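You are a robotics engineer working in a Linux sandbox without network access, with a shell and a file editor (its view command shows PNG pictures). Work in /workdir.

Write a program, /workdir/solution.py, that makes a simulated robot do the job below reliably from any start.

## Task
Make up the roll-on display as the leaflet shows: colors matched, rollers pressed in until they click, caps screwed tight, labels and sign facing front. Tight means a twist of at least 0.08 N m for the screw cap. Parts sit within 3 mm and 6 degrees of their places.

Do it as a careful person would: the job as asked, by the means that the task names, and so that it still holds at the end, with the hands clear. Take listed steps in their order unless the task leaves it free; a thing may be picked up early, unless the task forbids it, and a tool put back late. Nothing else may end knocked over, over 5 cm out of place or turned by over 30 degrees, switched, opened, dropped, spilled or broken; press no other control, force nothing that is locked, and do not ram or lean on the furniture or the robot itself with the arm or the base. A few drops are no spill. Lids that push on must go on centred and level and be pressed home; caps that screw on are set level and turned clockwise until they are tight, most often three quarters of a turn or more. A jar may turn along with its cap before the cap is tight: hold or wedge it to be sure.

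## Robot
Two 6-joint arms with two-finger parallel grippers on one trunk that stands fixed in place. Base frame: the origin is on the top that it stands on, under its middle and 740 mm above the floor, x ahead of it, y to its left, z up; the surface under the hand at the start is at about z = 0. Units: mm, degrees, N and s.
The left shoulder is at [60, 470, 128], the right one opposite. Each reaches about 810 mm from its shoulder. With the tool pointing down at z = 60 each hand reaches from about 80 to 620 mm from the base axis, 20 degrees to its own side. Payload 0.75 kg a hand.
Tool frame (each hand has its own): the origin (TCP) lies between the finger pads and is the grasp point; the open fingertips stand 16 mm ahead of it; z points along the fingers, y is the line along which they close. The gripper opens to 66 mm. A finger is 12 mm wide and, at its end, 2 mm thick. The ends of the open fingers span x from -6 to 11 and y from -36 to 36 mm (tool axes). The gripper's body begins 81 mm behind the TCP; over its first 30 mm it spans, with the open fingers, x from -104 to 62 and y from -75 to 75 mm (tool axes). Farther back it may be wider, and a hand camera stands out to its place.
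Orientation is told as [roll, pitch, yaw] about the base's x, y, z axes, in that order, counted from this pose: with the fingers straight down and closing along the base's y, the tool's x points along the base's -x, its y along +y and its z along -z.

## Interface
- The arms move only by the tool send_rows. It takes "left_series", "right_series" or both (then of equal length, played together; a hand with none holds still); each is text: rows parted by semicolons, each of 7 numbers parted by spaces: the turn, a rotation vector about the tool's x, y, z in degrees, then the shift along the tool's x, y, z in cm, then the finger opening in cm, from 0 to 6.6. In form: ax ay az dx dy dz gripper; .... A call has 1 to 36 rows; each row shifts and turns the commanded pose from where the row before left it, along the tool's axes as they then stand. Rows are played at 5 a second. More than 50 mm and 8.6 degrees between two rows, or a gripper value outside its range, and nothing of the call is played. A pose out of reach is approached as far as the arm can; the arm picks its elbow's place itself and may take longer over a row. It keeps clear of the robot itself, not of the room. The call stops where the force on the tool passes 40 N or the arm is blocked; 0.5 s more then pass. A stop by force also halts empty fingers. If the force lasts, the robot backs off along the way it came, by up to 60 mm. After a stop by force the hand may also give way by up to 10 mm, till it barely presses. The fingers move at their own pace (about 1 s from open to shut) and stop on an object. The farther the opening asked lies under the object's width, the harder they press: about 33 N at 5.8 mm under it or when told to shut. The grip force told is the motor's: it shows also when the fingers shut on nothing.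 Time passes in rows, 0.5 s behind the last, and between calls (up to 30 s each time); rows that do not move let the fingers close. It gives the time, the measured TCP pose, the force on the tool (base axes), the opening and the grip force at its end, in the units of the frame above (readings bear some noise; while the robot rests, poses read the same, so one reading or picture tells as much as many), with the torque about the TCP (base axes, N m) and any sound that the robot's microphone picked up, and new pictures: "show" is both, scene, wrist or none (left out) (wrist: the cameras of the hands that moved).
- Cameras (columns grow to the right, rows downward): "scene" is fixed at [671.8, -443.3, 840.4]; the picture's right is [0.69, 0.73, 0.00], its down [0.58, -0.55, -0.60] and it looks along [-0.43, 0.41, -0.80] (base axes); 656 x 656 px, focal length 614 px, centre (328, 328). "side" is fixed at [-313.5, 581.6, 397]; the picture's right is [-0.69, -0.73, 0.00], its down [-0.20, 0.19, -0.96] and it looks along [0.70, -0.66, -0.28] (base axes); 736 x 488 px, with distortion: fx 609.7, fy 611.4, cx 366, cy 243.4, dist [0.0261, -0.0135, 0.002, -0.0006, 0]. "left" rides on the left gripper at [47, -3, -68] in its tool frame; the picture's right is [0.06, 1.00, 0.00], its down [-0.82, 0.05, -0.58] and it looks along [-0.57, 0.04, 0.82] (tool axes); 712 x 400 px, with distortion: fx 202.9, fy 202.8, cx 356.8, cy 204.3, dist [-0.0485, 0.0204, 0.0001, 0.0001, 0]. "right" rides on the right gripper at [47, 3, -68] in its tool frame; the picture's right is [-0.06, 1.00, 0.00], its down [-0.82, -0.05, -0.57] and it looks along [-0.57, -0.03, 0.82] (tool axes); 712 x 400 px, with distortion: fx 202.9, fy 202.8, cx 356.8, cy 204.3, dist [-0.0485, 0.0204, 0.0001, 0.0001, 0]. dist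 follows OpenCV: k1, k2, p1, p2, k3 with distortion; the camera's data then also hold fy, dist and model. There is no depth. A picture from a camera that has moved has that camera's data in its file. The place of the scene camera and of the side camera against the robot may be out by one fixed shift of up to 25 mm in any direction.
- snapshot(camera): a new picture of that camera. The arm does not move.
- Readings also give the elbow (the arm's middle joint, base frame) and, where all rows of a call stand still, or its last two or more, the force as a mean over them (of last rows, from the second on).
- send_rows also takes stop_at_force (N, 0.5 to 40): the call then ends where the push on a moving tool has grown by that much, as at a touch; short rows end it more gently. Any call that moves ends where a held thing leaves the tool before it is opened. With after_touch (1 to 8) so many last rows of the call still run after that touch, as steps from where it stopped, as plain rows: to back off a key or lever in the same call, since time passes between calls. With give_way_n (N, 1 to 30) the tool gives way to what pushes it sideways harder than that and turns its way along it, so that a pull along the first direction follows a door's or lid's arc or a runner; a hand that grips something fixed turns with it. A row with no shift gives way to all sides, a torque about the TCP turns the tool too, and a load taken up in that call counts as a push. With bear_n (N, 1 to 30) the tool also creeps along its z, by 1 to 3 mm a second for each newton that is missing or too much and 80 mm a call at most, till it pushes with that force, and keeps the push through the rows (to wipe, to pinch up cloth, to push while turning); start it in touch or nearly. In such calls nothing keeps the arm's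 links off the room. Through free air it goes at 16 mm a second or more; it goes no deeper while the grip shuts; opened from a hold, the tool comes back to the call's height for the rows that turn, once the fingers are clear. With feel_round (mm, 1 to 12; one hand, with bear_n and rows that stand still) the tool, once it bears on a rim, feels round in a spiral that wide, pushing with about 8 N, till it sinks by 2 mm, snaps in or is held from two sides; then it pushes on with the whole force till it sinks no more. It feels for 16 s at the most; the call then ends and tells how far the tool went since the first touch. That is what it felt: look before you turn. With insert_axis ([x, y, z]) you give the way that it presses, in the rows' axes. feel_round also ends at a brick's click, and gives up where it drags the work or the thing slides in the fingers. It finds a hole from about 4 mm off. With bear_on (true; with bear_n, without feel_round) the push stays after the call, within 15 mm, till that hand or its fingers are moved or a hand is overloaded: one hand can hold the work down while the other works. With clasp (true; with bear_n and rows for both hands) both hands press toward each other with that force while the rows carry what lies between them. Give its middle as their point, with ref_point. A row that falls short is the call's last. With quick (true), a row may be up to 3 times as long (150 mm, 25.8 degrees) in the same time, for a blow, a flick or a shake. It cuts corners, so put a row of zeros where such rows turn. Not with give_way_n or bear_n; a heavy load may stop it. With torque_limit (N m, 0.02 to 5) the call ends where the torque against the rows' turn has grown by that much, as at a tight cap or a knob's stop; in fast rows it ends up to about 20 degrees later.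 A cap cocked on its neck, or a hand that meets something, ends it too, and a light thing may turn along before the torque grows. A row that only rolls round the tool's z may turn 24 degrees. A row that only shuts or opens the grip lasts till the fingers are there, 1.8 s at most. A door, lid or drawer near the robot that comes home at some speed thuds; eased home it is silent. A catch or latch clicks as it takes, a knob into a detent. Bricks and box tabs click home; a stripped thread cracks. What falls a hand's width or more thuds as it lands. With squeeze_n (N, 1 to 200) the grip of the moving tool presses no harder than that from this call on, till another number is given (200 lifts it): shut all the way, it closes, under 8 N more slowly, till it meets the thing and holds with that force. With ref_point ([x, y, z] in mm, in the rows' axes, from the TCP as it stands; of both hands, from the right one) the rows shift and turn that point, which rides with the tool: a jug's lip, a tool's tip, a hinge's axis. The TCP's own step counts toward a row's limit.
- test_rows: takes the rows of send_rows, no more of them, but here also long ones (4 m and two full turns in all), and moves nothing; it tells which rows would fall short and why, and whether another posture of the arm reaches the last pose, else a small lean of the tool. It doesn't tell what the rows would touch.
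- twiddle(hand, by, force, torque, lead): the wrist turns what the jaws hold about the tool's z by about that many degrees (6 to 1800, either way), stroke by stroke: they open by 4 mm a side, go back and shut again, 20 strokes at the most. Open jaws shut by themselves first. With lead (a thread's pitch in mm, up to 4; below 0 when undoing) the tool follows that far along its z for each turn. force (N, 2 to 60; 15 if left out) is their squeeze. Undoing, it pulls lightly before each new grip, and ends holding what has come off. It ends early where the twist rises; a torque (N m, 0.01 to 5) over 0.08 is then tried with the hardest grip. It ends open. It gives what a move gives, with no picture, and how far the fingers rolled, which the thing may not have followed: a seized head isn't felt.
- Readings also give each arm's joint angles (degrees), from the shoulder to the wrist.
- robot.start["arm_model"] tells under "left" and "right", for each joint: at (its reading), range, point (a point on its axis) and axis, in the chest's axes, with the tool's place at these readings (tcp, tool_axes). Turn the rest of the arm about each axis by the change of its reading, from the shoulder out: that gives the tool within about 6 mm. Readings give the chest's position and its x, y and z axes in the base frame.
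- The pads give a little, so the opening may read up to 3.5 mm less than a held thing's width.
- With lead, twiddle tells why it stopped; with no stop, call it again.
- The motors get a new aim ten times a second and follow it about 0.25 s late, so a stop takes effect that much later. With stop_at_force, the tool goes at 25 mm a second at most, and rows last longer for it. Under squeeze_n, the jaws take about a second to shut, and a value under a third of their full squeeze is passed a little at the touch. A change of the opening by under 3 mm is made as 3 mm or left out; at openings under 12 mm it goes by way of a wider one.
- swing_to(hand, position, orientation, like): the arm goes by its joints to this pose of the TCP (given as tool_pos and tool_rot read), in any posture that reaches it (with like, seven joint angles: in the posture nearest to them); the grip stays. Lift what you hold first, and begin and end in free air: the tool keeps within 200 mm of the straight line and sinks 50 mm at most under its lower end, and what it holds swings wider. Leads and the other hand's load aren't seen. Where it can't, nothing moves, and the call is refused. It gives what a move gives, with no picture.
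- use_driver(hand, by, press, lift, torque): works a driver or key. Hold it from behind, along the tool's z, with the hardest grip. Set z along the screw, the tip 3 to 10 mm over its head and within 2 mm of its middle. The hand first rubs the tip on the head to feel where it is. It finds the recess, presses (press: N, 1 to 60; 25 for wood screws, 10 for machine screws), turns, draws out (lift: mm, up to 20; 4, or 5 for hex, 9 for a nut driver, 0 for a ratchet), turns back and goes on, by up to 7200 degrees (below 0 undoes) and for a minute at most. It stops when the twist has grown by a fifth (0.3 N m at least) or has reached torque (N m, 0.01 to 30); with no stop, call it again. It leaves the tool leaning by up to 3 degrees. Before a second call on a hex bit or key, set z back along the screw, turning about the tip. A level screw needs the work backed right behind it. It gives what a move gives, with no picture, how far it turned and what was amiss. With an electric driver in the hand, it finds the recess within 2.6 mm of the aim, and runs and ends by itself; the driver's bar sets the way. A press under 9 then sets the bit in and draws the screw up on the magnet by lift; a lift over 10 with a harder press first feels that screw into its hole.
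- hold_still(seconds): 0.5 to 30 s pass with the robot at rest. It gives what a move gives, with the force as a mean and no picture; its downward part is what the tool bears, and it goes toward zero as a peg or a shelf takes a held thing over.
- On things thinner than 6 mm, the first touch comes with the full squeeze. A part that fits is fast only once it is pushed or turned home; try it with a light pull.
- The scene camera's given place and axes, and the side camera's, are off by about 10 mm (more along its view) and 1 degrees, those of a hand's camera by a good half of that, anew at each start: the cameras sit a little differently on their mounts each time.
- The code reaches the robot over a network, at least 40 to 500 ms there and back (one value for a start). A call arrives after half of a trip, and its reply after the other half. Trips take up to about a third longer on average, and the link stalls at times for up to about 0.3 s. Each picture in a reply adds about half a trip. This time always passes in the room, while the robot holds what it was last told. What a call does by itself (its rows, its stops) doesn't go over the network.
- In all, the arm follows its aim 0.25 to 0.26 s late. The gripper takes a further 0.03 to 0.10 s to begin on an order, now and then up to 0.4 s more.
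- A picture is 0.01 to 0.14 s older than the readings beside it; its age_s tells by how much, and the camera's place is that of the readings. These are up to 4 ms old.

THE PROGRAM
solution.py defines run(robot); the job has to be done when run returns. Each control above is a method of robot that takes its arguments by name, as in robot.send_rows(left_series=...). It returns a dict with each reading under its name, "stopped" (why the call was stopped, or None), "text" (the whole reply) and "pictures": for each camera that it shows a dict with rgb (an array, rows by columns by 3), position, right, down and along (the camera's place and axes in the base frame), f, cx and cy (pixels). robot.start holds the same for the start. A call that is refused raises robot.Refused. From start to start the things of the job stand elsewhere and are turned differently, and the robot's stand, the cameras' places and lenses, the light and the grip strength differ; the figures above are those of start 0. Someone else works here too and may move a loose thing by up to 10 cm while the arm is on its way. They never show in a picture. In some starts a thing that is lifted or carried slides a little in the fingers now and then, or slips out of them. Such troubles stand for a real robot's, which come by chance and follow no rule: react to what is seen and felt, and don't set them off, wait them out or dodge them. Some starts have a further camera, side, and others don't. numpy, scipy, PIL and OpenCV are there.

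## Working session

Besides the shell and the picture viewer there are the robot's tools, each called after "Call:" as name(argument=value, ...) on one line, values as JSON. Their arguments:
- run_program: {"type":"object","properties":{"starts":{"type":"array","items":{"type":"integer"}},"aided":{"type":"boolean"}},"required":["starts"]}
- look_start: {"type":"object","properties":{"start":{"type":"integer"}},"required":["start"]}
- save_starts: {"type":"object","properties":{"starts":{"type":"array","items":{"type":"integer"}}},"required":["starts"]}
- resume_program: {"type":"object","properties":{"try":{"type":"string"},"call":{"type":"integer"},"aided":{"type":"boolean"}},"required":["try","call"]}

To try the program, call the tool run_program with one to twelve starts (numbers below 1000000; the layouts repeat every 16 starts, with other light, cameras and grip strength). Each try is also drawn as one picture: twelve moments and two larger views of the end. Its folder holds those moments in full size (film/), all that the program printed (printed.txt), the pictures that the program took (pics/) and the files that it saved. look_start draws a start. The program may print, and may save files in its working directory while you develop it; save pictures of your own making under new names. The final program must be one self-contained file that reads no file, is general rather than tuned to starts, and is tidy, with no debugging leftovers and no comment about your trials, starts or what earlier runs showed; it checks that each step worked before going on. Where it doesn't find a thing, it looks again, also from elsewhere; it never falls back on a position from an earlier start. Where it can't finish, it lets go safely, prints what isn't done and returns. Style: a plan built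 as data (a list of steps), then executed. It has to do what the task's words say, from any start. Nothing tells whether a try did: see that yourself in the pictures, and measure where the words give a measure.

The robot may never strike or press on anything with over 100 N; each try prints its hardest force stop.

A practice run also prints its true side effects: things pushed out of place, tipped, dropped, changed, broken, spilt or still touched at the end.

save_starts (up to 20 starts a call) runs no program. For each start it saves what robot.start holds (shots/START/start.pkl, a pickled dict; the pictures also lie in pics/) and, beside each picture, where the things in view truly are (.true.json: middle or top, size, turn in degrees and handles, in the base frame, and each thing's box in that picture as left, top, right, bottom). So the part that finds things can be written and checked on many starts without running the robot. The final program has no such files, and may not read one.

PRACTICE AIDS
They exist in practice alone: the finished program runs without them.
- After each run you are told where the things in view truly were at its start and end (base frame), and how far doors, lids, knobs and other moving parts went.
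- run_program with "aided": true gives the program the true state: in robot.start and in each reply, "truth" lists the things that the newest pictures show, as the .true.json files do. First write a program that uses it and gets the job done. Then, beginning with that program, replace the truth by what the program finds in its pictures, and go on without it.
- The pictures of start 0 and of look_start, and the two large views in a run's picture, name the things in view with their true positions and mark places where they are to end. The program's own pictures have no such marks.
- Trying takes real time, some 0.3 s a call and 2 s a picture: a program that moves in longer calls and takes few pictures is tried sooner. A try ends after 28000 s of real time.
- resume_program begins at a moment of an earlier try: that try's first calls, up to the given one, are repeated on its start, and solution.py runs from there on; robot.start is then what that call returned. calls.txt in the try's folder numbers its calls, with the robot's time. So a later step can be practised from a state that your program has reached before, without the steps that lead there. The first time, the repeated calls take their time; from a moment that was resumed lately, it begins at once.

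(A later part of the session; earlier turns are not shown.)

```bash
cd /workdir && python3 build.py exp/head.py && python3 -m py_compile solution.py && cat src/10_base.py src/40_arm.py src/50_room.py
```

```text
"""Make up the roll-on display: bottles, roller plugs, caps and sign, in the leaflet's order.

Everything is found with the two hand cameras. The rack and the robot's own fingers serve to
calibrate cameras and joints. The job is a list of steps (make_plan), each with its own check.
Lengths are in mm, angles in radians unless a name or comment says degrees.
"""
import collections
import contextlib
import copy
import itertools

import cv2
import numpy as np
from scipy.spatial.transform import Rotation

DEG = np.pi / 180
X, Y, Z = np.eye(3)


class Trouble(Exception):
    """A step did not go as planned."""


class NoWay(Trouble):
    """No grip, way or viewpoint was found that fits among the things around."""


class FellShort(NoWay):
    """An arm could not follow its rows."""


# ---------------------------------------------------------------------------- geometry

def rot(vector):
    vector = np.array(vector, float)
    return Rotation.from_rotvec(vector.reshape(-1, 3)).as_matrix().reshape(vector.shape + (3,))


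def pose(turn=np.eye(3), place=(0, 0, 0)):
    turn, place = np.asarray(turn, float), np.asarray(place, float)
    T = np.zeros(np.broadcast_shapes(turn.shape[:-2], place.shape[:-1]) + (4, 4))
    T[..., :3, :3], T[..., :3, 3], T[..., 3, 3] = turn, place, 1
    return T


def shift(x=0.0, y=0.0, z=0.0):
    return pose(place=(x, y, z))


def spin(axis, angle):
    return pose(rot(np.multiply.outer(angle, axis)))


def standing(x, y, yaw=0.0, z=0.0):
    return pose(rot(Z * yaw), (x, y, z))


def inv(T):
    return np.linalg.inv(T)


def exp6(v):
    return pose(rot(v[..., :3]), v[..., 3:6])


def log6(T):
    return np.concatenate([Rotation.from_matrix(T[..., :3, :3]).as_rotvec(), T[..., :3, 3]], -1)


def apply(T, points):
    return np.asarray(points, float) @ np.swapaxes(T[..., :3, :3], -1, -2) + (
        T[:3, 3] if T.ndim == 2 else T[..., None, :3, 3])


def norm(v):
    return np.linalg.norm(v, axis=-1)


def unit(v):
    return v / (norm(v)[..., None] + 1e-12)


def dot(a, b):
    return (a * b).sum(-1)


def angle_between(a, b):
    return np.arccos(np.clip(dot(unit(a), unit(b)), -1, 1))


def yaw_of(T):
    return np.arctan2(T[1, 0], T[0, 0])


def wrap(angle):
    return (angle + np.pi) % (2 * np.pi) - np.pi


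def level_grid(xs, ys, z):
    return np.stack(np.broadcast_arrays(xs[:, None], ys, z), -1).astype(float)


def solve(misfit, start, scale, soft=1.0, rounds=6):
    """Robust Gauss-Newton: the best values, their misfit and their information matrix."""
    v, steps = np.array(start, float), np.diag(np.asarray(scale, float) * 1e-3)
    for _ in range(rounds):
        r = misfit(v)
        J, change = np.stack([misfit(v + step) - r for step in steps], 1) * 1e3, np.zeros(len(v))
        for _ in range(6):
            weighted = J / np.sqrt(1 + ((r + J @ change) / soft) ** 2)[:, None]
            change = -np.linalg.solve(weighted.T @ J + 1e-6 * np.eye(len(v)), weighted.T @ r)
        v += change * scale
        if np.abs(change).max() < .02:
            break
    return v, misfit(v), weighted.T @ J / np.outer(scale, scale)


POSE_SCALE = np.array([.01] * 3 + [1.0] * 3)


# ---------------------------------------------------------------------------- kinematics

AXES = np.array([Z, Y, Y, Z, Y, Z])
LINKS = np.array([[0, 0, 0], [0, 0, 0], [59.55, 0, 300], [0, 0, 200], [0, 0, 100], [0, 0, 104.75]])
FLANGE, WRIST, FOREARM = 95.0, 199.75, 300.0
UPPER_ARM, CRANK = np.hypot(59.55, 300), np.arctan2(59.55, 300)
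JOINT_LOW = np.array([-150, -90, 21, -165, -92, -171]) * DEG
JOINT_HIGH = np.array([150, 66, 168, 165, 120, 171]) * DEG
JOINT_WEIGHTS = np.array([2, 2, 2, .5, .7, .3])
FINGERS_DOWN = np.diag([-1.0, 1.0, -1.0])


def link_frames(shoulder, q):
    """Frames of the six links and of the tool, for one set of joint angles or many."""
    T, frames = pose(place=shoulder), []
    for j in range(6):
        T = T @ pose(rot(q[..., j, None] * AXES[j]), LINKS[j])
        frames.append(T)
    return np.stack(frames + [T @ shift(z=FLANGE)], -3)


def jacobian(frames):
    axes = np.einsum('jab,jb->ja', frames[:6, :3, :3], AXES)
    return np.vstack([axes.T, np.cross(axes, frames[6, :3, 3] - frames[:6, :3, 3]).T])


def joint_angles(shoulder, T, near=None):
    """Elbow-up joint angles for tool poses; NaN where the wrist is out of reach."""
    wrist = T[..., :3, 3] - WRIST * T[..., :3, 2] - shoulder
    waist, out = np.arctan2(wrist[..., 1], wrist[..., 0]), norm(wrist[..., :2])
    cosine = (dot(wrist, wrist) - UPPER_ARM ** 2 - FOREARM ** 2) / (2 * UPPER_ARM * FOREARM)
    bend = np.arccos(np.clip(cosine, -1, 1))
    lean = np.arctan2(out, wrist[..., 2]) - np.arctan2(
        FOREARM * np.sin(bend), UPPER_ARM + FOREARM * np.cos(bend))
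    M = (spin(Y, -lean - bend) @ spin(Z, -waist) @ T)[..., :3, :3]
    roll = np.arctan2(M[..., 1, 2], M[..., 0, 2])
    side = np.where(np.cos(roll - (0 if near is None else near[..., 3])) < 0, -1, 1)
    q = np.stack([waist, lean - CRANK, bend + CRANK,
                  np.arctan2(side * M[..., 1, 2], side * M[..., 0, 2]),
                  side * np.arccos(np.clip(M[..., 2, 2], -1, 1)),
                  np.arctan2(side * M[..., 2, 1], -side * M[..., 2, 0])], -1)
    if near is not None:
        q = near + wrap(q - near)
    return np.where((np.abs(cosine) <= 1)[..., None], q, np.nan)


def tool_pose(place, yaw=0.0, tilt=0.0, roll=0.0):
    """Fingers down, turned by yaw; tilt swings the fingertips away from the camera's side."""
    return pose(rot(Z * yaw) @ rot(-Y * tilt) @ rot(X * roll) @ FINGERS_DOWN, place)


# ---------------------------------------------------------------------------- arms

OPEN, PAD_X, FINGERTIP = 66.0, 3.4, 16.6
SAG = np.array([0, 1.1, .62, 2, 2.7, 0]) * DEG
FRICTION = np.array([.2, .52, .46, .16, .27, .22]) * DEG
LOAD_FRICTION = np.array([0, .48, 0, 0, 0, 0]) * DEG
STILL = np.array([.05, .07, .07, .15, .12, .2]) * DEG


class Arm:
    """One arm: its readings, its calibration, and moves that allow for sag and friction."""

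    def __init__(self, robot, name):
        self.robot, self.name = robot, name
        self.side = 1 if name == 'left' else -1
        self.signs = np.array([-self.side, 1, 1, -self.side, 1, -self.side])
        self.shoulder = np.array([60, 470 * self.side, 128.0])
        self.parked = tool_pose((300, 450 * self.side, 270))
        self.offsets, self.trim = np.zeros(6), np.zeros(6)
        self.read(robot.start)
        along = unit(np.array([-.5736, .0344 * self.side, .8184]))
        down = unit(np.cross(along, [.06 * self.side, .998, 0]))
        self.nominal_mount = pose(np.stack([np.cross(down, along), down, along], 1),
                                  (47, -2.85 * self.side, -68.5))
        self.mount = self.nominal_mount
        self.aim, self.grip = None, OPEN
        self.held = self.grasp = self.source = self.width = None

    def read(self, reply):
        """Take the readings over; the told tool pose refines the rounded joint angles."""
        self.reply, self.opening = reply, reply[self.name + '_opening']
        self.force, self.torque = np.array(reply[self.name + '_force']), np.array(reply[self.name + '_ft_torque'])
        self.heard = str(reply.get('heard', ''))
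        q = np.array(reply[self.name + '_joint angles'])[[0, 1, 3, 4, 5, 6]] * DEG * self.signs
        frames = link_frames(self.shoulder, q)
        told = Rotation.from_euler('xyz', reply[self.name + '_tool_rot'], degrees=True).as_matrix()
        error = np.r_[Rotation.from_matrix(told @ FINGERS_DOWN @ frames[6, :3, :3].T).as_rotvec(),
                      reply[self.name + '_tool_pos'] - frames[6, :3, 3]]
        weight = np.array([573] * 3 + [10] * 3)
        self.q = q + np.linalg.lstsq(np.vstack([jacobian(frames) * weight[:, None], 573 * np.eye(6)]),
                                     np.r_[error * weight, np.zeros(6)], rcond=None)[0]

    def frames(self, q):
        return link_frames(self.shoulder, q + self.offsets)

    def fk(self, q):
        return self.frames(q)[..., 6, :, :]

    def ik(self, T, near=None):
        q = joint_angles(self.shoulder, T, None if near is None else near + self.offsets) - self.offsets
        return np.where(((q > JOINT_LOW) & (q < JOINT_HIGH)).all(-1, keepdims=True), q, np.nan)

    @property
    def tool(self):
        return self.fk(self.q)

    def leaned(self, T, most):
        """The pose leaned about the fingertips, no more than it takes to bring it within reach."""
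        tips = pose(place=apply(T, Z * FINGERTIP))
        axis = unit(np.cross(Z, self.shoulder - T[:3, 3]))
        poses = tips @ spin(axis, np.arange(0, most + .1, 1.5) * DEG) @ inv(tips) @ T
        reached = ~np.isnan(self.ik(poses)[:, :5]).any(1)
        return poses[reached.argmax()]

    def call(self, control, **options):
        try:
            self.read(getattr(self.robot, control)(**options))
        except self.robot.Refused as refusal:
            self.aim = None
            raise NoWay(f'the {self.name} arm refuses: {refusal}') from refusal
        if self.reply['stopped']:
            self.aim = None

    def send(self, steps, **options):
        """Play rows of (turn, shift) in the tool's frame, with the grip as it is."""
        rows = [' '.join(f'{v:.5f}' for v in (*step[:3] / DEG, *step[3:] / 10, self.grip / 10)) for step in steps]
        self.call('send_rows', **{self.name + '_series': ';'.join(rows)}, **options)

    def look(self):
        self.send(np.zeros((1, 6)), show='wrist')
        return View(self, self.reply['pictures'][self.name])

    def lead(self, q, heading):
        """How far each joint's aim must lie beyond q for the joint to come to rest there."""
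        frames = self.frames(q)
        joints = frames[:6, :3, 3]
        axes = jacobian(frames)[:3].T
        load = sum(share * dot(np.cross(frames[k, :3, 3] - joints, -Z), axes) * (np.arange(6) < k)
                   for k, share in ((2, .3), (4, .25), (5, .45))) / 300
        return -SAG * load + self.trim + heading * (FRICTION + LOAD_FRICTION * np.abs(load))

    def anchor(self):
        """Make the commanded pose known by an absolute command to stay put; gives its joint aim.

        Close to the robot's body that is refused, and the aim stays a guess till the arm has moved off.
        """
        aim = self.q + self.lead(self.q, 0)
        T = link_frames(self.shoulder, aim)[6]
        R = T[:3, :3] @ FINGERS_DOWN
        yaw = np.arctan2(R[1, 0], R[0, 0])
        rest = rot(-Z * yaw) @ R
        angles = [np.arctan2(-rest[1, 2], rest[1, 1]), np.arctan2(-rest[2, 0], rest[0, 0]), yaw]
        with contextlib.suppress(NoWay):
            self.call('swing_to', hand=self.name, position=T[:3, 3].tolist(), orientation=np.degrees(angles).tolist(),
                      like=np.insert(aim * self.signs / DEG, 2, 0).tolist())
            if self.reply['stopped']:
                raise Trouble(f'the {self.name} arm is blocked')
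            self.aim = aim
        return aim

    def play(self, aims, pace=30.0):
        """Send the commanded pose through joint aims, at most pace mm a row."""
        path = [self.anchor() if self.aim is None else self.aim]
        for aim in aims:
            ends = link_frames(self.shoulder, np.linspace(path[-1], aim, 9))[:, 6]
            steps = log6(inv(ends[:-1]) @ ends[1:])
            count = 8 * max(norm(steps[:, 3:]).max() / pace, norm(steps[:, :3]).max() / (7.5 * DEG),
                            np.abs(aim - path[-1]).max() / (8 * 9 * DEG))
            path += list(np.linspace(path[-1], aim, int(count) + 2)[1:])
        poses = link_frames(self.shoulder, np.array(path))[:, 6]
        steps = log6(inv(poses[:-1]) @ poses[1:])
        for first in range(0, len(steps), 36):
            self.send(steps[first:first + 36])
            if self.reply['stopped']:
                raise Trouble(f'the {self.name} arm was stopped: {self.reply["stopped"]}')
            if 'out of reach' in self.reply['text']:
                self.aim = None
                raise FellShort(f'the {self.name} arm falls short')
        if self.aim is not None:
            self.aim = path[-1]

    def follow(self, path, pace=30.0):
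        """Move the joints through a path in free air."""
        aims, last = [], self.q
        for q in path:
            heading = np.sign(q - last) * (np.abs(q - last) > STILL)
            if np.abs(q - last).max() > 1.5 * DEG:
                aims.append(last + self.lead(last, .7 * heading))
            aims.append(q + self.lead(q, heading))
            last = q
        self.play(aims, pace)
        self.trim += .12 * np.clip(last - self.q, -.4 * DEG, .4 * DEG)

    def line(self, goal, spacing=25.0):
        """Joint path of a straight tool move from here to a pose."""
        step, path = log6(inv(self.tool) @ goal), [self.q]
        count = int(max(norm(step[3:]) / spacing, norm(step[:3]) / (10 * DEG))) + 1
        for k in range(count):
            path.append(self.ik(self.tool @ exp6(step * (k + 1) / count), path[-1]))
            if np.isnan(path[-1]).any():
                raise NoWay(f'the {self.name} arm cannot reach along its line')
        return path[1:]

    def move(self, goal, pace=20.0):
        self.follow(self.line(goal), pace)

    def settle(self, goal, across=.8, along=2.0, point=(0, 0, 0), tries=8):
        """Correct the tool's pose until a point on it is right, level and in height."""
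        for done in range(tries):
            error = apply(goal, point) - apply(self.tool, point)
            turn = norm(log6(inv(self.tool) @ goal)[:3])
            in_touch = done and norm(error) > 3 and self.force @ unit(error) < -9
            if in_touch or (norm(error[:2]) < across and abs(error[2]) < along and turn < .8 * DEG):
                return
            self.move(goal)

    def fingers(self, opening, squeeze=200):
        self.grip = opening
        self.send(np.zeros((1, 6)), squeeze_n=squeeze)

# ---------------------------------------------------------------------------- clearance

def block(T, low, high, rounding=0.0):
    """An obstacle: a box in a frame, its upright edges rounded."""
    return T @ pose(place=np.add(low, high) / 2), np.subtract(high, low) / 2, rounding


def corners(blocks, margin):
    signs = np.array(list(itertools.product((1, -1), repeat=3)))
    return np.vstack([apply(T, signs * (half + margin)) for T, half, _ in blocks])


def hand_balls(opening):
    """Balls (x, y, z, radius) that cover the hand; those of its body include a margin."""
    slices = ((15, -2, 8.5, 1.3, 1.3), (9, -4.3, 9.8, 3, 2.4), (2, -6.8, 11.2, 4.8, 3.5),
              (-8, -10.5, 13.3, 7.5, 5.2), (-21, -15, 16, 11, 7.5), (-36, -22, 27, 14, 11),
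              (-52, -29, 36, 15, 14), (-70, -30, 37, 17, 16))
    fingers = [(x, s * (opening / 2 + y), z, r) for z, low, high, y, r in slices
               for x in np.linspace(low + r, high - r, 3) for s in (1, -1)]
    body = [(x, y, -96, 22) for x in (-30, -4, 21, 47) for y in (-60, -30, 0, 30, 60)]
    return np.array(fingers + body + [(47, 0, -73, 18), (-77, 0, -108, 35), (-50, 0, -125, 35),
                                      (0, 0, -140, 45), (0, 0, -200, 50)], float)


def clearance(balls, obstacles):
    """Least gap between the obstacles and each set of balls."""
    flat = balls.reshape(-1, 4)
    gaps = np.full(len(flat), 60.0)
    for T, half, rounding in obstacles:
        local = np.abs((flat[:, :3] - T[:3, 3]) @ T[:3, :3]) - half
        near = np.flatnonzero((local[:, 0] < 110) & (local[:, 1] < 110) & (local[:, 2] < 110))
        level, upright = local[near, :2] + rounding, local[near, 2]
        level = norm(np.maximum(level, 0)) + np.minimum(level.max(1), 0) - rounding
        gap = np.hypot(np.maximum(level, 0), np.maximum(upright, 0)) + np.minimum(np.maximum(level, upright), 0)
        gaps[near] = np.minimum(gaps[near], gap - flat[near, 3])
    return gaps.reshape(balls.shape[:-1]).min(-1)


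def carried(T, balls):
    """Balls given in a frame, as they lie in the base frame."""
    places = apply(T, balls[:, :3])
    return np.concatenate([places, np.broadcast_to(balls[:, 3:], places.shape[:-1] + (1,))], -1)


def arm_clearance(arm, q, opening, obstacles, load=None):
    """Least gap of arm, hand and load (balls in the tool's frame) for each set of joint angles."""
    frames = arm.frames(q)
    hand = carried(frames[..., 6, :, :], hand_balls(opening) if load is None
                   else np.vstack([hand_balls(opening), load]))
    links = np.concatenate([
        carried(frames[..., 1, :, :], np.array([(0, 0, 200, 55), (0, 0, 300, 60.0)])),
        carried(frames[..., 2, :, :], np.array([(0, 0, z, 50.0) for z in (0, 80, 160, 240)]))], -2)
    return np.min([clearance(hand, obstacles), clearance(links, obstacles), base_gap(arm, frames[..., 6, :, :]) + 6], 0)


def base_gap(arm, tools):
    """About how far the hand is from where the robot won't let it near the arm's own base."""
    spheres = np.array([(-4, 28, -109, 173), (-4, -28, -109, 173), (2, 35, -21, 138), (2, -35, -21, 138)], float)
    places = apply(tools, spheres[:, :3]) - arm.shoulder * [1, 1, 0]
    return (np.hypot(norm(places[..., :2]), np.maximum(places[..., 2] - 41, 0)) - spheres[:, 3]).min(-1)


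def grow_route(arm, start, goal, clear):
    """Joint path found by growing trees of clear moves from both ends; None if they don't meet."""
    rng, trees = np.random.default_rng(), [[[start]], [[goal]]]
    low = np.maximum(np.minimum(start, goal) - 35 * DEG, JOINT_LOW + 3 * DEG)
    high = np.minimum(np.maximum(start, goal) + 35 * DEG, JOINT_HIGH - 3 * DEG)
    samples = rng.uniform(low, high, (1500, 6))
    for turn, wanted in enumerate(samples[arm.fk(samples)[:, 2, 3] > 150]):
        branches = []
        for tree, most in ((trees[turn % 2], rng.uniform(5, 30) * DEG), (trees[1 - turn % 2], np.inf)):
            branch = min(tree, key=lambda branch: norm((branch[-1] - wanted) * JOINT_WEIGHTS))
            wanted = branch[-1] + (wanted - branch[-1]) * min(most / norm(wanted - branch[-1]), 1)
            if not clear([branch[-1], wanted]):
                break
            tree.append(branch + [wanted])
            branches.insert(0 if turn % 2 else len(branches), tree[-1])
        else:
            route, rest = [start], branches[0][1:] + branches[1][-2::-1]
            while rest:
                far = next((k for k in range(len(rest) - 1, 0, -1) if clear([route[-1], rest[k]])), 0)
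                route, rest = route + [rest[far]], rest[far + 1:]
            return route
    return None


def find_route(arm, start, goal, opening, obstacles, risks=(), load=None, level=None, thorough=True):
    """Joint path to a goal: direct where that is clear, else by lifted waypoints, else any.

    It also leaves out the risks where it can. level is a tool direction that is to stay upright.
    Near its ends the path need not be clearer than they are.
    """
    def lifted(q, height):
        return arm.ik(shift(z=height) @ arm.fk(q), q)

    def between(height, out):
        middle = (start + goal) / 2
        T = arm.fk(middle)
        if level is not None:
            up = T[:3, :3] @ level
            T[:3, :3] = rot(unit(np.cross(up, Z)) * angle_between(up, Z)) @ T[:3, :3]
        T[:3, 3] = (arm.shoulder + (T[:3, 3] - arm.shoulder) * out) * [1, 1, 0] + height * Z
        return arm.ik(T, middle)

    def clear(points, things, wanted, slope):
        path = np.vstack([start, goal] + [np.linspace(a, b, int(np.abs(b - a).max() / (2 * DEG)) + 2)
                                          for a, b in zip(points, points[1:])])
        tools = arm.fk(path)
        if level is not None and (tools[:, 2, :3] @ level).min() < np.cos(25 * DEG):
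            return False
        gaps = arm_clearance(arm, path, opening, things, load)
        ends, away = gaps[:2, None] - 1, norm(tools[:, :3, 3] - tools[:2, None, :3, 3])
        ramps = np.maximum(ends + slope * away, np.minimum(ends + .15 * away, 2))
        return (gaps >= np.minimum(wanted, ramps.min(0))).all()

    starts, goals = ([[]] + [[lifted(q, h)] for h in (35, 80, 140)] for q in (start, goal))
    middles = [[]] + [[between(height, out)] for height in (170, 240, 310) for out in (1, .8)]
    routes = [np.array([start, *a, *b, *c, goal]) for a in starts for b in middles for c in goals]
    routes = sorted((r for r in routes if (r[1:-1, 2] > JOINT_LOW[2] + 5 * DEG).all() and not np.isnan(r).any()),
                    key=lambda r: norm(np.diff(r, axis=0) * JOINT_WEIGHTS).sum())
    for risks, wanted, slope in ((list(risks), 18, .15), ([], 18, .15), ([], 9, .04), ([], 3, 0)):
        for route in routes:
            if (not risks or clear(route, risks, 5, .1)) and clear(route, obstacles, wanted, slope):
                return list(route[1:])
        if thorough and wanted < 10:
            route = grow_route(arm, start, goal, lambda points: clear(points, obstacles, wanted, slope))
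            note('GROWN', wanted, route and len(route)) #D
            if route:
                return route[1:]
    raise NoWay(f'no clear way for the {arm.name} arm')
```

Call:
run_program(starts=[40,41,42,43,44,45,46,47,48,49,50,55])

```text
start 40: the program ran to its end; ended at 2118 s after 1140 calls; force stops 0; side effects: none; picture: runs/040_start40/film.png
truly, at the start (base frame, mm): lavender oil bottle middle [189.0, 368.0, 38.0], turned 88.0 degrees; rose oil bottle middle [111.0, 180.0, 38.0], turned 68.0 degrees; orange oil bottle middle [455.0, 45.0, 38.0], turned -162.0 degrees; lemon oil bottle middle [394.0, 495.0, 38.0], turned 75.0 degrees; mint oil bottle middle [445.0, 102.0, 38.0], turned -149.0 degrees; juniper oil bottle middle [287.0, 376.0, 38.0], turned -120.0 degrees; wooden sign middle [400.0, -336.0, 76.0], turned -90.0 degrees; roller plug middle [473.0, 319.0, 9.0], turned -48.0 degrees; screw cap middle [330.0, -351.0, 14.0], turned -93.0 degrees; roller plug middle [157.0, -188.0, 9.0], turned -76.0 degrees; screw cap middle [261.0, -447.0, 17.0], turned -111.0 degrees; roller plug middle [272.0, 11.0, 9.0], turned -78.0 degrees; screw cap middle [167.0, -286.0, 17.0], turned -64.0 degrees; roller plug middle [143.0, 8.0, 9.0], turned 94.0 degrees; screw cap middle [313.0, -429.0, 17.0], turned -59.0 degrees; roller plug middle [455.0, -59.0, 9.0], turned -175.0 degrees
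truly, at the end (base frame, mm): lavender oil bottle middle [350.0, 115.0, 46.0], turned -90.0 degrees; rose oil bottle middle [350.0, 57.0, 46.0], turned -92.0 degrees; orange oil bottle middle [350.0, -1.0, 46.0], turned -92.0 degrees; lemon oil bottle middle [350.0, -59.0, 46.0], turned -92.0 degrees; mint oil bottle middle [350.0, -117.0, 46.0], turned -90.0 degrees; juniper oil bottle middle [350.0, -175.0, 46.0], turned -92.0 degrees; wooden sign middle [395.0, -29.0, 78.0], turned -90.0 degrees; roller plug middle [350.0, 115.0, 89.0], turned 126.0 degrees; screw cap middle [350.0, 115.0, 90.0], turned 30.0 degrees; roller plug middle [350.0, 57.0, 89.0], turned -178.0 degrees; screw cap middle [350.0, 57.0, 90.0], turned -23.0 degrees; roller plug middle [350.0, -1.0, 89.0], turned 138.0 degrees; screw cap middle [350.0, -1.0, 90.0], turned 8.0 degrees; roller plug middle [350.0, -59.0, 89.0], turned -155.0 degrees; screw cap middle [350.0, -59.0, 90.0], turned 179.0 degrees; roller plug middle [350.0, -117.0, 89.0], turned -112.0 degrees
The display is made up.

start 41: the program ran to its end; ended at 2120 s after 1312 calls; force stops 0; side effects: none; picture: runs/040_start41/film.png
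truly, at the start (base frame, mm): lavender oil bottle middle [368.0, 170.0, 38.0], turned 71.0 degrees; rose oil bottle middle [531.0, 153.0, 38.0], turned -140.0 degrees; orange oil bottle middle [275.0, 135.0, 38.0], turned 63.0 degrees; lemon oil bottle middle [498.0, 297.0, 38.0], turned -148.0 degrees; mint oil bottle middle [460.0, 424.0, 38.0], turned -20.0 degrees; juniper oil bottle middle [301.0, 271.0, 38.0], turned 112.0 degrees; wooden sign middle [524.0, -414.0, 76.0], turned -65.0 degrees; roller plug middle [202.0, 185.0, 9.0], turned 148.0 degrees; screw cap middle [247.0, -269.0, 17.0], turned -85.0 degrees; roller plug middle [396.0, 62.0, 22.0], turned 177.0 degrees; screw cap middle [218.0, -466.0, 17.0], turned -103.0 degrees; roller plug middle [476.0, 21.0, 9.0], turned 47.0 degrees; screw cap middle [309.0, -297.0, 14.0], turned 23.0 degrees; roller plug middle [340.0, -150.0, 9.0], turned -87.0 degrees; screw cap middle [414.0, -398.0, 14.0], turned 101.0 degrees; roller plug middle [183.0, -159.0, 9.0], turned 32.0 degrees
truly, at the end (base frame, mm): lavender oil bottle middle [400.0, 66.0, 46.0], turned -91.0 degrees; rose oil bottle middle [400.0, 7.0, 46.0], turned -93.0 degrees; orange oil bottle middle [400.0, -51.0, 46.0], turned -92.0 degrees; lemon oil bottle middle [400.0, -109.0, 46.0], turned -91.0 degrees; mint oil bottle middle [400.0, -167.0, 46.0], turned -92.0 degrees; juniper oil bottle middle [400.0, -225.0, 46.0], turned -91.0 degrees; wooden sign middle [445.0, -79.0, 78.0], turned -90.0 degrees; roller plug middle [400.0, 66.0, 89.0], turned -171.0 degrees; screw cap middle [400.0, 66.0, 90.0], turned -116.0 degrees; roller plug middle [400.0, 7.0, 89.0], turned 69.0 degrees; screw cap middle [400.0, 7.0, 90.0],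 turned -77.0 degrees; screw cap middle [400.0, -51.0, 90.0], turned -18.0 degrees; roller plug middle [400.0, -109.0, 89.0], turned -160.0 degrees; screw cap middle [400.0, -109.0, 90.0], turned -18.0 degrees; roller plug middle [400.0, -167.0, 89.0], turned -151.0 degrees; screw cap middle [400.0, -167.0, 90.0], turned 90.0 degrees
The display is made up.

start 42: the program ran to its end; ended at 2100 s after 1226 calls; force stops 0; side effects: none; picture: runs/040_start42/film.png
truly, at the start (base frame, mm): lavender oil bottle middle [416.0, 400.0, 38.0], turned -111.0 degrees; rose oil bottle middle [148.0, -22.0, 38.0], turned -158.0 degrees; orange oil bottle middle [100.0, 146.0, 38.0], turned 156.0 degrees; lemon oil bottle middle [151.0, 291.0, 38.0], turned 79.0 degrees; mint oil bottle middle [282.0, 250.0, 38.0], turned 93.0 degrees; juniper oil bottle middle [215.0, 420.0, 38.0], turned 75.0 degrees; wooden sign middle [464.0, -355.0, 76.0], turned -84.0 degrees; roller plug middle [459.0, 184.0, 9.0], turned -29.0 degrees; screw cap middle [366.0, -396.0, 17.0], turned -118.0 degrees; roller plug middle [277.0, 90.0, 9.0], turned 140.0 degrees; screw cap middle [250.0, -467.0, 17.0], turned -89.0 degrees; roller plug middle [114.0, -168.0, 9.0], turned -36.0 degrees; screw cap middle [207.0, -242.0, 14.0], turned -111.0 degrees; roller plug middle [287.0, 201.0, 9.0], turned 135.0 degrees; screw cap middle [284.0, -386.0, 17.0], turned -81.0 degrees; roller plug middle [141.0, 43.0, 9.0], turned -81.0 degrees
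truly, at the end (base frame, mm): lavender oil bottle middle [350.0, 115.0, 46.0], turned -93.0 degrees; rose oil bottle middle [350.0, 57.0, 46.0], turned -91.0 degrees; orange oil bottle middle [350.0, -1.0, 46.0], turned -92.0 degrees; lemon oil bottle middle [350.0, -59.0, 46.0], turned -92.0 degrees; mint oil bottle middle [350.0, -117.0, 46.0], turned -91.0 degrees; juniper oil bottle middle [350.0, -175.0, 46.0], turned -90.0 degrees; wooden sign middle [395.0, -29.0, 78.0], turned -90.0 degrees; roller plug middle [350.0, 115.0, 89.0], turned 114.0 degrees; screw cap middle [350.0, 115.0, 90.0], turned 43.0 degrees; roller plug middle [350.0, 57.0, 89.0], turned 158.0 degrees; screw cap middle [350.0, 57.0, 90.0], turned 30.0 degrees; roller plug middle [350.0, -1.0, 89.0], turned -145.0 degrees; screw cap middle [350.0, -1.0, 90.0], turned -18.0 degrees; screw cap middle [350.0, -59.0, 90.0], turned 126.0 degrees; roller plug middle [350.0, -117.0, 89.0], turned 138.0 degrees; screw cap middle [350.0, -117.0, 90.0], turned 74.0 degrees
The display is made up.

start 43: the program ran to its end; ended at 2220 s after 1297 calls; force stops 0; side effects: none; picture: runs/040_start43/film.png
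truly, at the start (base frame, mm): lavender oil bottle middle [289.0, 206.0, 38.0], turned -11.0 degrees; rose oil bottle middle [120.0, 318.0, 38.0], turned 109.0 degrees; orange oil bottle middle [72.0, 64.0, 38.0], turned 137.0 degrees; lemon oil bottle middle [313.0, 298.0, 38.0], turned -41.0 degrees; mint oil bottle middle [413.0, 268.0, 38.0], turned 39.0 degrees; juniper oil bottle middle [221.0, 204.0, 38.0], turned 108.0 degrees; wooden sign middle [476.0, -413.0, 76.0], turned -97.0 degrees; roller plug middle [277.0, 156.0, 9.0], turned 103.0 degrees; screw cap middle [379.0, -416.0, 17.0], turned -82.0 degrees; roller plug middle [193.0, -78.0, 9.0], turned 133.0 degrees; screw cap middle [208.0, -406.0, 14.0], turned 167.0 degrees; roller plug middle [360.0, 134.0, 9.0], turned 105.0 degrees; screw cap middle [198.0, -217.0, 17.0], turned -80.0 degrees; roller plug middle [524.0, 261.0, 9.0], turned -99.0 degrees; screw cap middle [385.0, -484.0, 14.0], turned 86.0 degrees; roller plug middle [513.0, 62.0, 9.0], turned -57.0 degrees
truly, at the end (base frame, mm): lavender oil bottle middle [400.0, 65.0, 46.0], turned -92.0 degrees; rose oil bottle middle [400.0, 7.0, 46.0], turned -93.0 degrees; orange oil bottle middle [400.0, -51.0, 46.0], turned -92.0 degrees; lemon oil bottle middle [400.0, -109.0, 46.0], turned -92.0 degrees; mint oil bottle middle [400.0, -167.0, 46.0], turned -91.0 degrees; juniper oil bottle middle [400.0, -225.0, 46.0], turned -92.0 degrees; wooden sign middle [445.0, -79.0, 78.0], turned -90.0 degrees; screw cap middle [400.0, 65.0, 90.0], turned -144.0 degrees; roller plug middle [400.0, 7.0, 89.0], turned -164.0 degrees; screw cap middle [400.0, 7.0, 90.0], turned -17.0 degrees; roller plug middle [400.0, -51.0, 89.0], turned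 152.0 degrees; screw cap middle [400.0, -51.0, 90.0], turned 99.0 degrees; roller plug middle [400.0, -109.0, 89.0], turned 150.0 degrees; screw cap middle [400.0, -109.0, 90.0], turned -3.0 degrees; roller plug middle [400.0, -167.0, 89.0], turned -17.0 degrees; screw cap middle [400.0, -167.0, 90.0], turned -1.0 degrees
The display is made up.

start 44: the program ran to its end; ended at 2469 s after 1232 calls; force stops 0; side effects: none; picture: runs/040_start44/film.png
truly, at the start (base frame, mm): lavender oil bottle middle [204.0, 365.0, 38.0], turned -112.0 degrees; rose oil bottle middle [441.0, 210.0, 38.0], turned -92.0 degrees; orange oil bottle middle [511.0, 253.0, 38.0], turned -8.0 degrees; lemon oil bottle middle [368.0, 368.0, 38.0], turned 45.0 degrees; mint oil bottle middle [279.0, 479.0, 38.0], turned -180.0 degrees; juniper oil bottle middle [345.0, 458.0, 38.0], turned -2.0 degrees; wooden sign middle [453.0, -320.0, 76.0], turned -91.0 degrees; roller plug middle [328.0, 33.0, 9.0], turned 158.0 degrees; screw cap middle [325.0, -366.0, 17.0], turned -83.0 degrees; roller plug middle [378.0, 163.0, 9.0], turned -130.0 degrees; screw cap middle [185.0, -423.0, 17.0], turned -65.0 degrees; roller plug middle [304.0, -213.0, 9.0], turned -177.0 degrees; screw cap middle [186.0, -256.0, 14.0], turned -47.0 degrees; roller plug middle [323.0, 221.0, 9.0], turned -136.0 degrees; screw cap middle [268.0, -319.0, 17.0], turned -74.0 degrees; roller plug middle [565.0, 170.0, 9.0], turned 45.0 degrees
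truly, at the end (base frame, mm): lavender oil bottle middle [400.0, 115.0, 46.0], turned -93.0 degrees; rose oil bottle middle [400.0, 57.0, 46.0], turned -93.0 degrees; orange oil bottle middle [400.0, -1.0, 46.0], turned -93.0 degrees; lemon oil bottle middle [400.0, -59.0, 46.0], turned -92.0 degrees; mint oil bottle middle [400.0, -117.0, 46.0], turned -92.0 degrees; juniper oil bottle middle [400.0, -175.0, 46.0], turned -92.0 degrees; wooden sign middle [445.0, -29.0, 78.0], turned -90.0 degrees; roller plug middle [400.0, 115.0, 89.0], turned 144.0 degrees; screw cap middle [400.0, 115.0, 90.0], turned -140.0 degrees; roller plug middle [400.0, 57.0, 89.0], turned -21.0 degrees; screw cap middle [400.0, 57.0, 90.0], turned -68.0 degrees; roller plug middle [400.0, -1.0, 89.0], turned -144.0 degrees; screw cap middle [400.0, -1.0, 90.0], turned -19.0 degrees; roller plug middle [400.0, -59.0, 89.0], turned 149.0 degrees; screw cap middle [400.0, -59.0, 90.0], turned 105.0 degrees; roller plug middle [400.0, -117.0, 89.0], turned 174.0 degrees
The display is made up.

start 45: the program ran to its end; ended at 1952 s after 1179 calls; force stops 0; side effects: none; picture: runs/040_start45/film.png
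truly, at the start (base frame, mm): lavender oil bottle middle [506.0, 293.0, 38.0], turned 30.0 degrees; rose oil bottle middle [190.0, 347.0, 38.0], turned 12.0 degrees; orange oil bottle middle [401.0, 211.0, 38.0], turned 51.0 degrees; lemon oil bottle middle [340.0, -37.0, 38.0], turned 35.0 degrees; mint oil bottle middle [482.0, 76.0, 38.0], turned 64.0 degrees; juniper oil bottle middle [158.0, 154.0, 38.0], turned -167.0 degrees; wooden sign middle [489.0, -419.0, 76.0], turned -76.0 degrees; roller plug middle [170.0, 24.0, 9.0], turned 21.0 degrees; screw cap middle [467.0, -318.0, 14.0], turned 45.0 degrees; roller plug middle [273.0, 109.0, 9.0], turned -163.0 degrees; screw cap middle [227.0, -424.0, 17.0], turned -77.0 degrees; roller plug middle [251.0, 171.0, 9.0], turned 66.0 degrees; screw cap middle [195.0, -332.0, 14.0], turned -92.0 degrees; roller plug middle [514.0, -67.0, 9.0], turned 19.0 degrees; screw cap middle [409.0, -424.0, 14.0], turned -55.0 degrees; roller plug middle [195.0, -236.0, 9.0], turned 165.0 degrees
truly, at the end (base frame, mm): lavender oil bottle middle [400.0, 65.0, 46.0], turned -92.0 degrees; rose oil bottle middle [400.0, 7.0, 46.0], turned -92.0 degrees; orange oil bottle middle [400.0, -51.0, 46.0], turned -93.0 degrees; lemon oil bottle middle [400.0, -109.0, 46.0], turned -90.0 degrees; mint oil bottle middle [400.0, -167.0, 46.0], turned -92.0 degrees; juniper oil bottle middle [400.0, -225.0, 46.0], turned -92.0 degrees; wooden sign middle [445.0, -79.0, 78.0], turned -90.0 degrees; screw cap middle [400.0, 65.0, 90.0], turned -152.0 degrees; roller plug middle [400.0, 7.0, 89.0], turned 144.0 degrees; screw cap middle [400.0, 7.0, 90.0], turned -17.0 degrees; roller plug middle [400.0, -51.0, 89.0], turned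 168.0 degrees; screw cap middle [400.0, -51.0, 90.0], turned -18.0 degrees; roller plug middle [400.0, -109.0, 89.0], turned -127.0 degrees; screw cap middle [400.0, -109.0, 90.0], turned -16.0 degrees; roller plug middle [400.0, -167.0, 89.0], turned -150.0 degrees; screw cap middle [400.0, -167.0, 90.0], turned 99.0 degrees
The display is made up.

start 46: the program ran to its end; ended at 2459 s after 1379 calls; force stops 0; side effects: none; picture: runs/040_start46/film.png
truly, at the start (base frame, mm): lavender oil bottle middle [326.0, 238.0, 38.0], turned 74.0 degrees; rose oil bottle middle [311.0, 326.0, 38.0], turned -36.0 degrees; orange oil bottle middle [392.0, 230.0, 38.0], turned 75.0 degrees; lemon oil bottle middle [524.0, 177.0, 38.0], turned 34.0 degrees; mint oil bottle middle [524.0, 362.0, 38.0], turned 32.0 degrees; juniper oil bottle middle [501.0, 57.0, 38.0], turned -33.0 degrees; wooden sign middle [514.0, -385.0, 76.0], turned -101.0 degrees; roller plug middle [441.0, -273.0, 9.0], turned -74.0 degrees; screw cap middle [433.0, -407.0, 17.0], turned -88.0 degrees; roller plug middle [165.0, -137.0, 9.0], turned 148.0 degrees; screw cap middle [220.0, -450.0, 14.0], turned -145.0 degrees; roller plug middle [479.0, -32.0, 9.0], turned 89.0 degrees; screw cap middle [382.0, -391.0, 14.0], turned 153.0 degrees; roller plug middle [329.0, 4.0, 9.0], turned 19.0 degrees; screw cap middle [422.0, -520.0, 17.0], turned -118.0 degrees; roller plug middle [476.0, -90.0, 9.0], turned -43.0 degrees
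truly, at the end (base frame, mm): lavender oil bottle middle [400.0, 66.0, 46.0], turned -91.0 degrees; rose oil bottle middle [400.0, 7.0, 46.0], turned -92.0 degrees; orange oil bottle middle [400.0, -51.0, 46.0], turned -91.0 degrees; lemon oil bottle middle [400.0, -109.0, 46.0], turned -92.0 degrees; mint oil bottle middle [400.0, -167.0, 46.0], turned -92.0 degrees; juniper oil bottle middle [400.0, -225.0, 46.0], turned -92.0 degrees; wooden sign middle [445.0, -80.0, 78.0], turned -90.0 degrees; screw cap middle [400.0, 66.0, 90.0], turned 166.0 degrees; roller plug middle [400.0, 7.0, 89.0], turned -143.0 degrees; screw cap middle [400.0, 7.0, 90.0], turned 177.0 degrees; screw cap middle [400.0, -51.0, 90.0], turned -17.0 degrees; screw cap middle [400.0, -109.0, 90.0], turned 16.0 degrees; screw cap middle [400.0, -167.0, 90.0], turned 91.0 degrees; roller plug middle [400.0, -225.0, 89.0], turned -169.0 degrees; screw cap middle [400.0, -225.0, 90.0], turned 115.0 degrees; sign rest middle [513.0, -385.0, 12.0], turned -102.0 degrees
The display is made up.

start 47: the program ran to its end; ended at 2315 s after 1273 calls; force stops 0; side effects: none; picture: runs/040_start47/film.png
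truly, at the start (base frame, mm): lavender oil bottle middle [190.0, 84.0, 38.0], turned 55.0 degrees; rose oil bottle middle [336.0, 390.0, 38.0], turned 93.0 degrees; orange oil bottle middle [456.0, 123.0, 38.0], turned -35.0 degrees; lemon oil bottle middle [78.0, 210.0, 38.0], turned 18.0 degrees; mint oil bottle middle [243.0, 211.0, 38.0], turned 178.0 degrees; juniper oil bottle middle [466.0, 264.0, 38.0], turned -118.0 degrees; wooden sign middle [458.0, -245.0, 76.0], turned -86.0 degrees; roller plug middle [196.0, 22.0, 9.0], turned 124.0 degrees; screw cap middle [366.0, -273.0, 17.0], turned -63.0 degrees; roller plug middle [124.0, -147.0, 9.0], turned -97.0 degrees; screw cap middle [353.0, -437.0, 17.0], turned -128.0 degrees; roller plug middle [308.0, 208.0, 9.0], turned -4.0 degrees; screw cap middle [203.0, -295.0, 17.0], turned -105.0 degrees; roller plug middle [225.0, -158.0, 9.0], turned -158.0 degrees; screw cap middle [283.0, -405.0, 14.0], turned -7.0 degrees; roller plug middle [161.0, 264.0, 9.0], turned 137.0 degrees
truly, at the end (base frame, mm): lavender oil bottle middle [350.0, 115.0, 46.0], turned -90.0 degrees; rose oil bottle middle [350.0, 57.0, 46.0], turned -92.0 degrees; orange oil bottle middle [350.0, -1.0, 46.0], turned -91.0 degrees; lemon oil bottle middle [350.0, -59.0, 46.0], turned -93.0 degrees; mint oil bottle middle [350.0, -117.0, 46.0], turned -91.0 degrees; juniper oil bottle middle [350.0, -175.0, 46.0], turned -92.0 degrees; wooden sign middle [395.0, -29.0, 78.0], turned -90.0 degrees; roller plug middle [350.0, 115.0, 89.0], turned 143.0 degrees; screw cap middle [350.0, 115.0, 90.0], turned 177.0 degrees; roller plug middle [350.0, 57.0, 89.0], turned -57.0 degrees; screw cap middle [350.0, 57.0, 90.0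], turned 125.0 degrees; roller plug middle [350.0, -1.0, 89.0], turned 139.0 degrees; screw cap middle [350.0, -1.0, 90.0], turned 179.0 degrees; roller plug middle [350.0, -59.0, 89.0], turned -141.0 degrees; screw cap middle [350.0, -59.0, 90.0], turned 14.0 degrees; roller plug middle [350.0, -117.0, 89.0], turned 148.0 degrees
The display is made up.

start 48: the program ran to its end; ended at 2165 s after 1251 calls; force stops 0; side effects: none; picture: runs/040_start48/film.png
truly, at the start (base frame, mm): lavender oil bottle middle [389.0, 362.0, 38.0], turned -126.0 degrees; rose oil bottle middle [455.0, 13.0, 38.0], turned -28.0 degrees; orange oil bottle middle [214.0, 190.0, 38.0], turned 60.0 degrees; lemon oil bottle middle [252.0, 262.0, 38.0], turned 94.0 degrees; mint oil bottle middle [318.0, 281.0, 38.0], turned -136.0 degrees; juniper oil bottle middle [498.0, 329.0, 38.0], turned 65.0 degrees; wooden sign middle [431.0, -367.0, 76.0], turned -83.0 degrees; roller plug middle [92.0, -247.0, 9.0], turned 52.0 degrees; screw cap middle [344.0, -364.0, 17.0], turned -128.0 degrees; roller plug middle [279.0, -177.0, 9.0], turned -29.0 degrees; screw cap middle [142.0, -363.0, 17.0], turned -100.0 degrees; roller plug middle [388.0, 196.0, 9.0], turned -7.0 degrees; screw cap middle [249.0, -263.0, 17.0], turned -86.0 degrees; roller plug middle [463.0, 144.0, 9.0], turned -138.0 degrees; screw cap middle [307.0, -447.0, 17.0], turned -125.0 degrees; roller plug middle [457.0, -81.0, 9.0], turned 33.0 degrees
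truly, at the end (base frame, mm): lavender oil bottle middle [350.0, 115.0, 46.0], turned -91.0 degrees; rose oil bottle middle [350.0, 57.0, 46.0], turned -92.0 degrees; orange oil bottle middle [350.0, -1.0, 46.0], turned -92.0 degrees; lemon oil bottle middle [350.0, -58.0, 46.0], turned -90.0 degrees; mint oil bottle middle [350.0, -116.0, 46.0], turned -90.0 degrees; juniper oil bottle middle [350.0, -175.0, 46.0], turned -92.0 degrees; wooden sign middle [395.0, -30.0, 78.0], turned -90.0 degrees; roller plug middle [350.0, 115.0, 89.0], turned -170.0 degrees; screw cap middle [350.0, 115.0, 90.0], turned 157.0 degrees; roller plug middle [350.0, 57.0, 89.0], turned -162.0 degrees; screw cap middle [350.0, 57.0, 90.0], turned -42.0 degrees; roller plug middle [350.0, -1.0, 89.0], turned 145.0 degrees; screw cap middle [350.0, -1.0, 90.0], turned 166.0 degrees; roller plug middle [350.0, -58.0, 89.0], turned 171.0 degrees; screw cap middle [350.0, -58.0, 90.0], turned 144.0 degrees; roller plug middle [350.0, -116.0, 89.0], turned 156.0 degrees
The display is made up.

start 49: the program ran to its end; ended at 2595 s after 1324 calls; force stops 0; side effects: none; picture: runs/040_start49/film.png
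truly, at the start (base frame, mm): lavender oil bottle middle [146.0, 16.0, 38.0], turned -143.0 degrees; rose oil bottle middle [161.0, -52.0, 38.0], turned 178.0 degrees; orange oil bottle middle [513.0, 311.0, 38.0], turned -150.0 degrees; lemon oil bottle middle [289.0, 254.0, 38.0], turned -146.0 degrees; mint oil bottle middle [353.0, 264.0, 38.0], turned 153.0 degrees; juniper oil bottle middle [289.0, 396.0, 38.0], turned 120.0 degrees; wooden sign middle [521.0, -329.0, 76.0], turned -101.0 degrees; roller plug middle [423.0, 195.0, 9.0], turned -91.0 degrees; screw cap middle [180.0, -251.0, 17.0], turned -101.0 degrees; roller plug middle [428.0, -269.0, 9.0], turned -7.0 degrees; screw cap middle [173.0, -314.0, 17.0], turned -107.0 degrees; roller plug middle [448.0, -167.0, 9.0], turned 113.0 degrees; screw cap middle [229.0, -283.0, 14.0], turned 91.0 degrees; roller plug middle [329.0, 205.0, 9.0], turned 165.0 degrees; screw cap middle [201.0, -418.0, 17.0], turned -102.0 degrees; roller plug middle [295.0, 150.0, 9.0], turned -179.0 degrees
truly, at the end (base frame, mm): lavender oil bottle middle [350.0, 115.0, 46.0], turned -92.0 degrees; rose oil bottle middle [350.0, 57.0, 46.0], turned -93.0 degrees; orange oil bottle middle [350.0, -1.0, 46.0], turned -93.0 degrees; lemon oil bottle middle [350.0, -59.0, 46.0], turned -93.0 degrees; mint oil bottle middle [350.0, -117.0, 46.0], turned -91.0 degrees; juniper oil bottle middle [350.0, -175.0, 46.0], turned -92.0 degrees; wooden sign middle [395.0, -30.0, 78.0], turned -90.0 degrees; roller plug middle [350.0, 115.0, 89.0], turned 119.0 degrees; screw cap middle [350.0, 115.0, 90.0], turned -178.0 degrees; roller plug middle [350.0, 57.0, 89.0], turned -171.0 degrees; screw cap middle [350.0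, 57.0, 90.0], turned -50.0 degrees; screw cap middle [350.0, -1.0, 90.0], turned -15.0 degrees; screw cap middle [350.0, -59.0, 90.0], turned 93.0 degrees; roller plug middle [350.0, -117.0, 89.0], turned 162.0 degrees; screw cap middle [350.0, -117.0, 90.0], turned 89.0 degrees; roller plug middle [350.0, -175.0, 89.0], turned -136.0 degrees
The display is made up.

start 50: the program ran to its end; ended at 1999 s after 1178 calls; force stops 0; side effects: none; picture: runs/040_start50/film.png
truly, at the start (base frame, mm): lavender oil bottle middle [283.0, 273.0, 38.0], turned 107.0 degrees; rose oil bottle middle [96.0, 13.0, 38.0], turned -15.0 degrees; orange oil bottle middle [453.0, 391.0, 38.0], turned -5.0 degrees; lemon oil bottle middle [204.0, 216.0, 38.0], turned 102.0 degrees; mint oil bottle middle [220.0, 340.0, 38.0], turned 48.0 degrees; juniper oil bottle middle [245.0, 401.0, 38.0], turned -84.0 degrees; wooden sign middle [423.0, -364.0, 76.0], turned -79.0 degrees; roller plug middle [112.0, -96.0, 9.0], turned -37.0 degrees; screw cap middle [340.0, -379.0, 17.0], turned -97.0 degrees; roller plug middle [383.0, -468.0, 9.0], turned -34.0 degrees; screw cap middle [220.0, -452.0, 17.0], turned -99.0 degrees; roller plug middle [443.0, -32.0, 9.0], turned -41.0 degrees; screw cap middle [112.0, -241.0, 17.0], turned -100.0 degrees; roller plug middle [425.0, 211.0, 9.0], turned 154.0 degrees; screw cap middle [271.0, -467.0, 17.0], turned -67.0 degrees; roller plug middle [160.0, -56.0, 9.0], turned 105.0 degrees
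truly, at the end (base frame, mm): lavender oil bottle middle [350.0, 115.0, 46.0], turned -92.0 degrees; rose oil bottle middle [350.0, 57.0, 46.0], turned -92.0 degrees; orange oil bottle middle [350.0, -1.0, 46.0], turned -92.0 degrees; lemon oil bottle middle [350.0, -59.0, 46.0], turned -92.0 degrees; mint oil bottle middle [350.0, -117.0, 46.0], turned -90.0 degrees; juniper oil bottle middle [350.0, -175.0, 46.0], turned -90.0 degrees; wooden sign middle [395.0, -29.0, 78.0], turned -90.0 degrees; screw cap middle [350.0, 115.0, 90.0], turned 157.0 degrees; screw cap middle [350.0, 57.0, 90.0], turned 4.0 degrees; roller plug middle [350.0, -1.0, 89.0], turned -175.0 degrees; screw cap middle [350.0, -1.0, 90.0], turned -57.0 degrees; roller plug middle [350.0, -59.0, 89.0], turned 133.0 degrees; screw cap middle [350.0, -59.0, 90.0], turned -167.0 degrees; roller plug middle [350.0, -117.0, 89.0], turned -151.0 degrees; screw cap middle [350.0, -117.0, 90.0], turned 18.0 degrees; roller plug middle [350.0, -175.0, 89.0], turned 158.0 degrees
The display is made up.

start 55: the program ran to its end; ended at 2088 s after 1225 calls; force stops 0; side effects: none; picture: runs/040_start55/film.png
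truly, at the start (base frame, mm): lavender oil bottle middle [330.0, -80.0, 38.0], turned 103.0 degrees; rose oil bottle middle [471.0, 169.0, 38.0], turned -56.0 degrees; orange oil bottle middle [549.0, 172.0, 38.0], turned 124.0 degrees; lemon oil bottle middle [528.0, 40.0, 38.0], turned 18.0 degrees; mint oil bottle middle [337.0, 19.0, 38.0], turned 53.0 degrees; juniper oil bottle middle [227.0, 341.0, 38.0], turned 102.0 degrees; wooden sign middle [487.0, -402.0, 76.0], turned -73.0 degrees; roller plug middle [192.0, -22.0, 9.0], turned 167.0 degrees; screw cap middle [345.0, -401.0, 17.0], turned -76.0 degrees; roller plug middle [323.0, -226.0, 9.0], turned 167.0 degrees; screw cap middle [197.0, -450.0, 17.0], turned -73.0 degrees; roller plug middle [496.0, -14.0, 9.0], turned -57.0 degrees; screw cap middle [308.0, -310.0, 14.0], turned 59.0 degrees; roller plug middle [325.0, 198.0, 9.0], turned -145.0 degrees; screw cap middle [268.0, -501.0, 14.0], turned -64.0 degrees; roller plug middle [333.0, -132.0, 9.0], turned -178.0 degrees
truly, at the end (base frame, mm): lavender oil bottle middle [400.0, 65.0, 46.0], turned -91.0 degrees; rose oil bottle middle [400.0, 7.0, 46.0], turned -93.0 degrees; orange oil bottle middle [400.0, -51.0, 46.0], turned -93.0 degrees; lemon oil bottle middle [400.0, -109.0, 46.0], turned -91.0 degrees; mint oil bottle middle [400.0, -167.0, 46.0], turned -90.0 degrees; juniper oil bottle middle [400.0, -225.0, 46.0], turned -91.0 degrees; wooden sign middle [445.0, -80.0, 78.0], turned -90.0 degrees; roller plug middle [400.0, 65.0, 89.0], turned 129.0 degrees; screw cap middle [400.0, 65.0, 90.0], turned 88.0 degrees; roller plug middle [400.0, 7.0, 89.0], turned -147.0 degrees; screw cap middle [400.0, 7.0, 90.0],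 turned -105.0 degrees; roller plug middle [400.0, -51.0, 89.0], turned -127.0 degrees; screw cap middle [400.0, -51.0, 90.0], turned -18.0 degrees; roller plug middle [400.0, -109.0, 89.0], turned 153.0 degrees; screw cap middle [400.0, -109.0, 90.0], turned 13.0 degrees; roller plug middle [400.0, -167.0, 89.0], turned -159.0 degrees
The display is made up.
```

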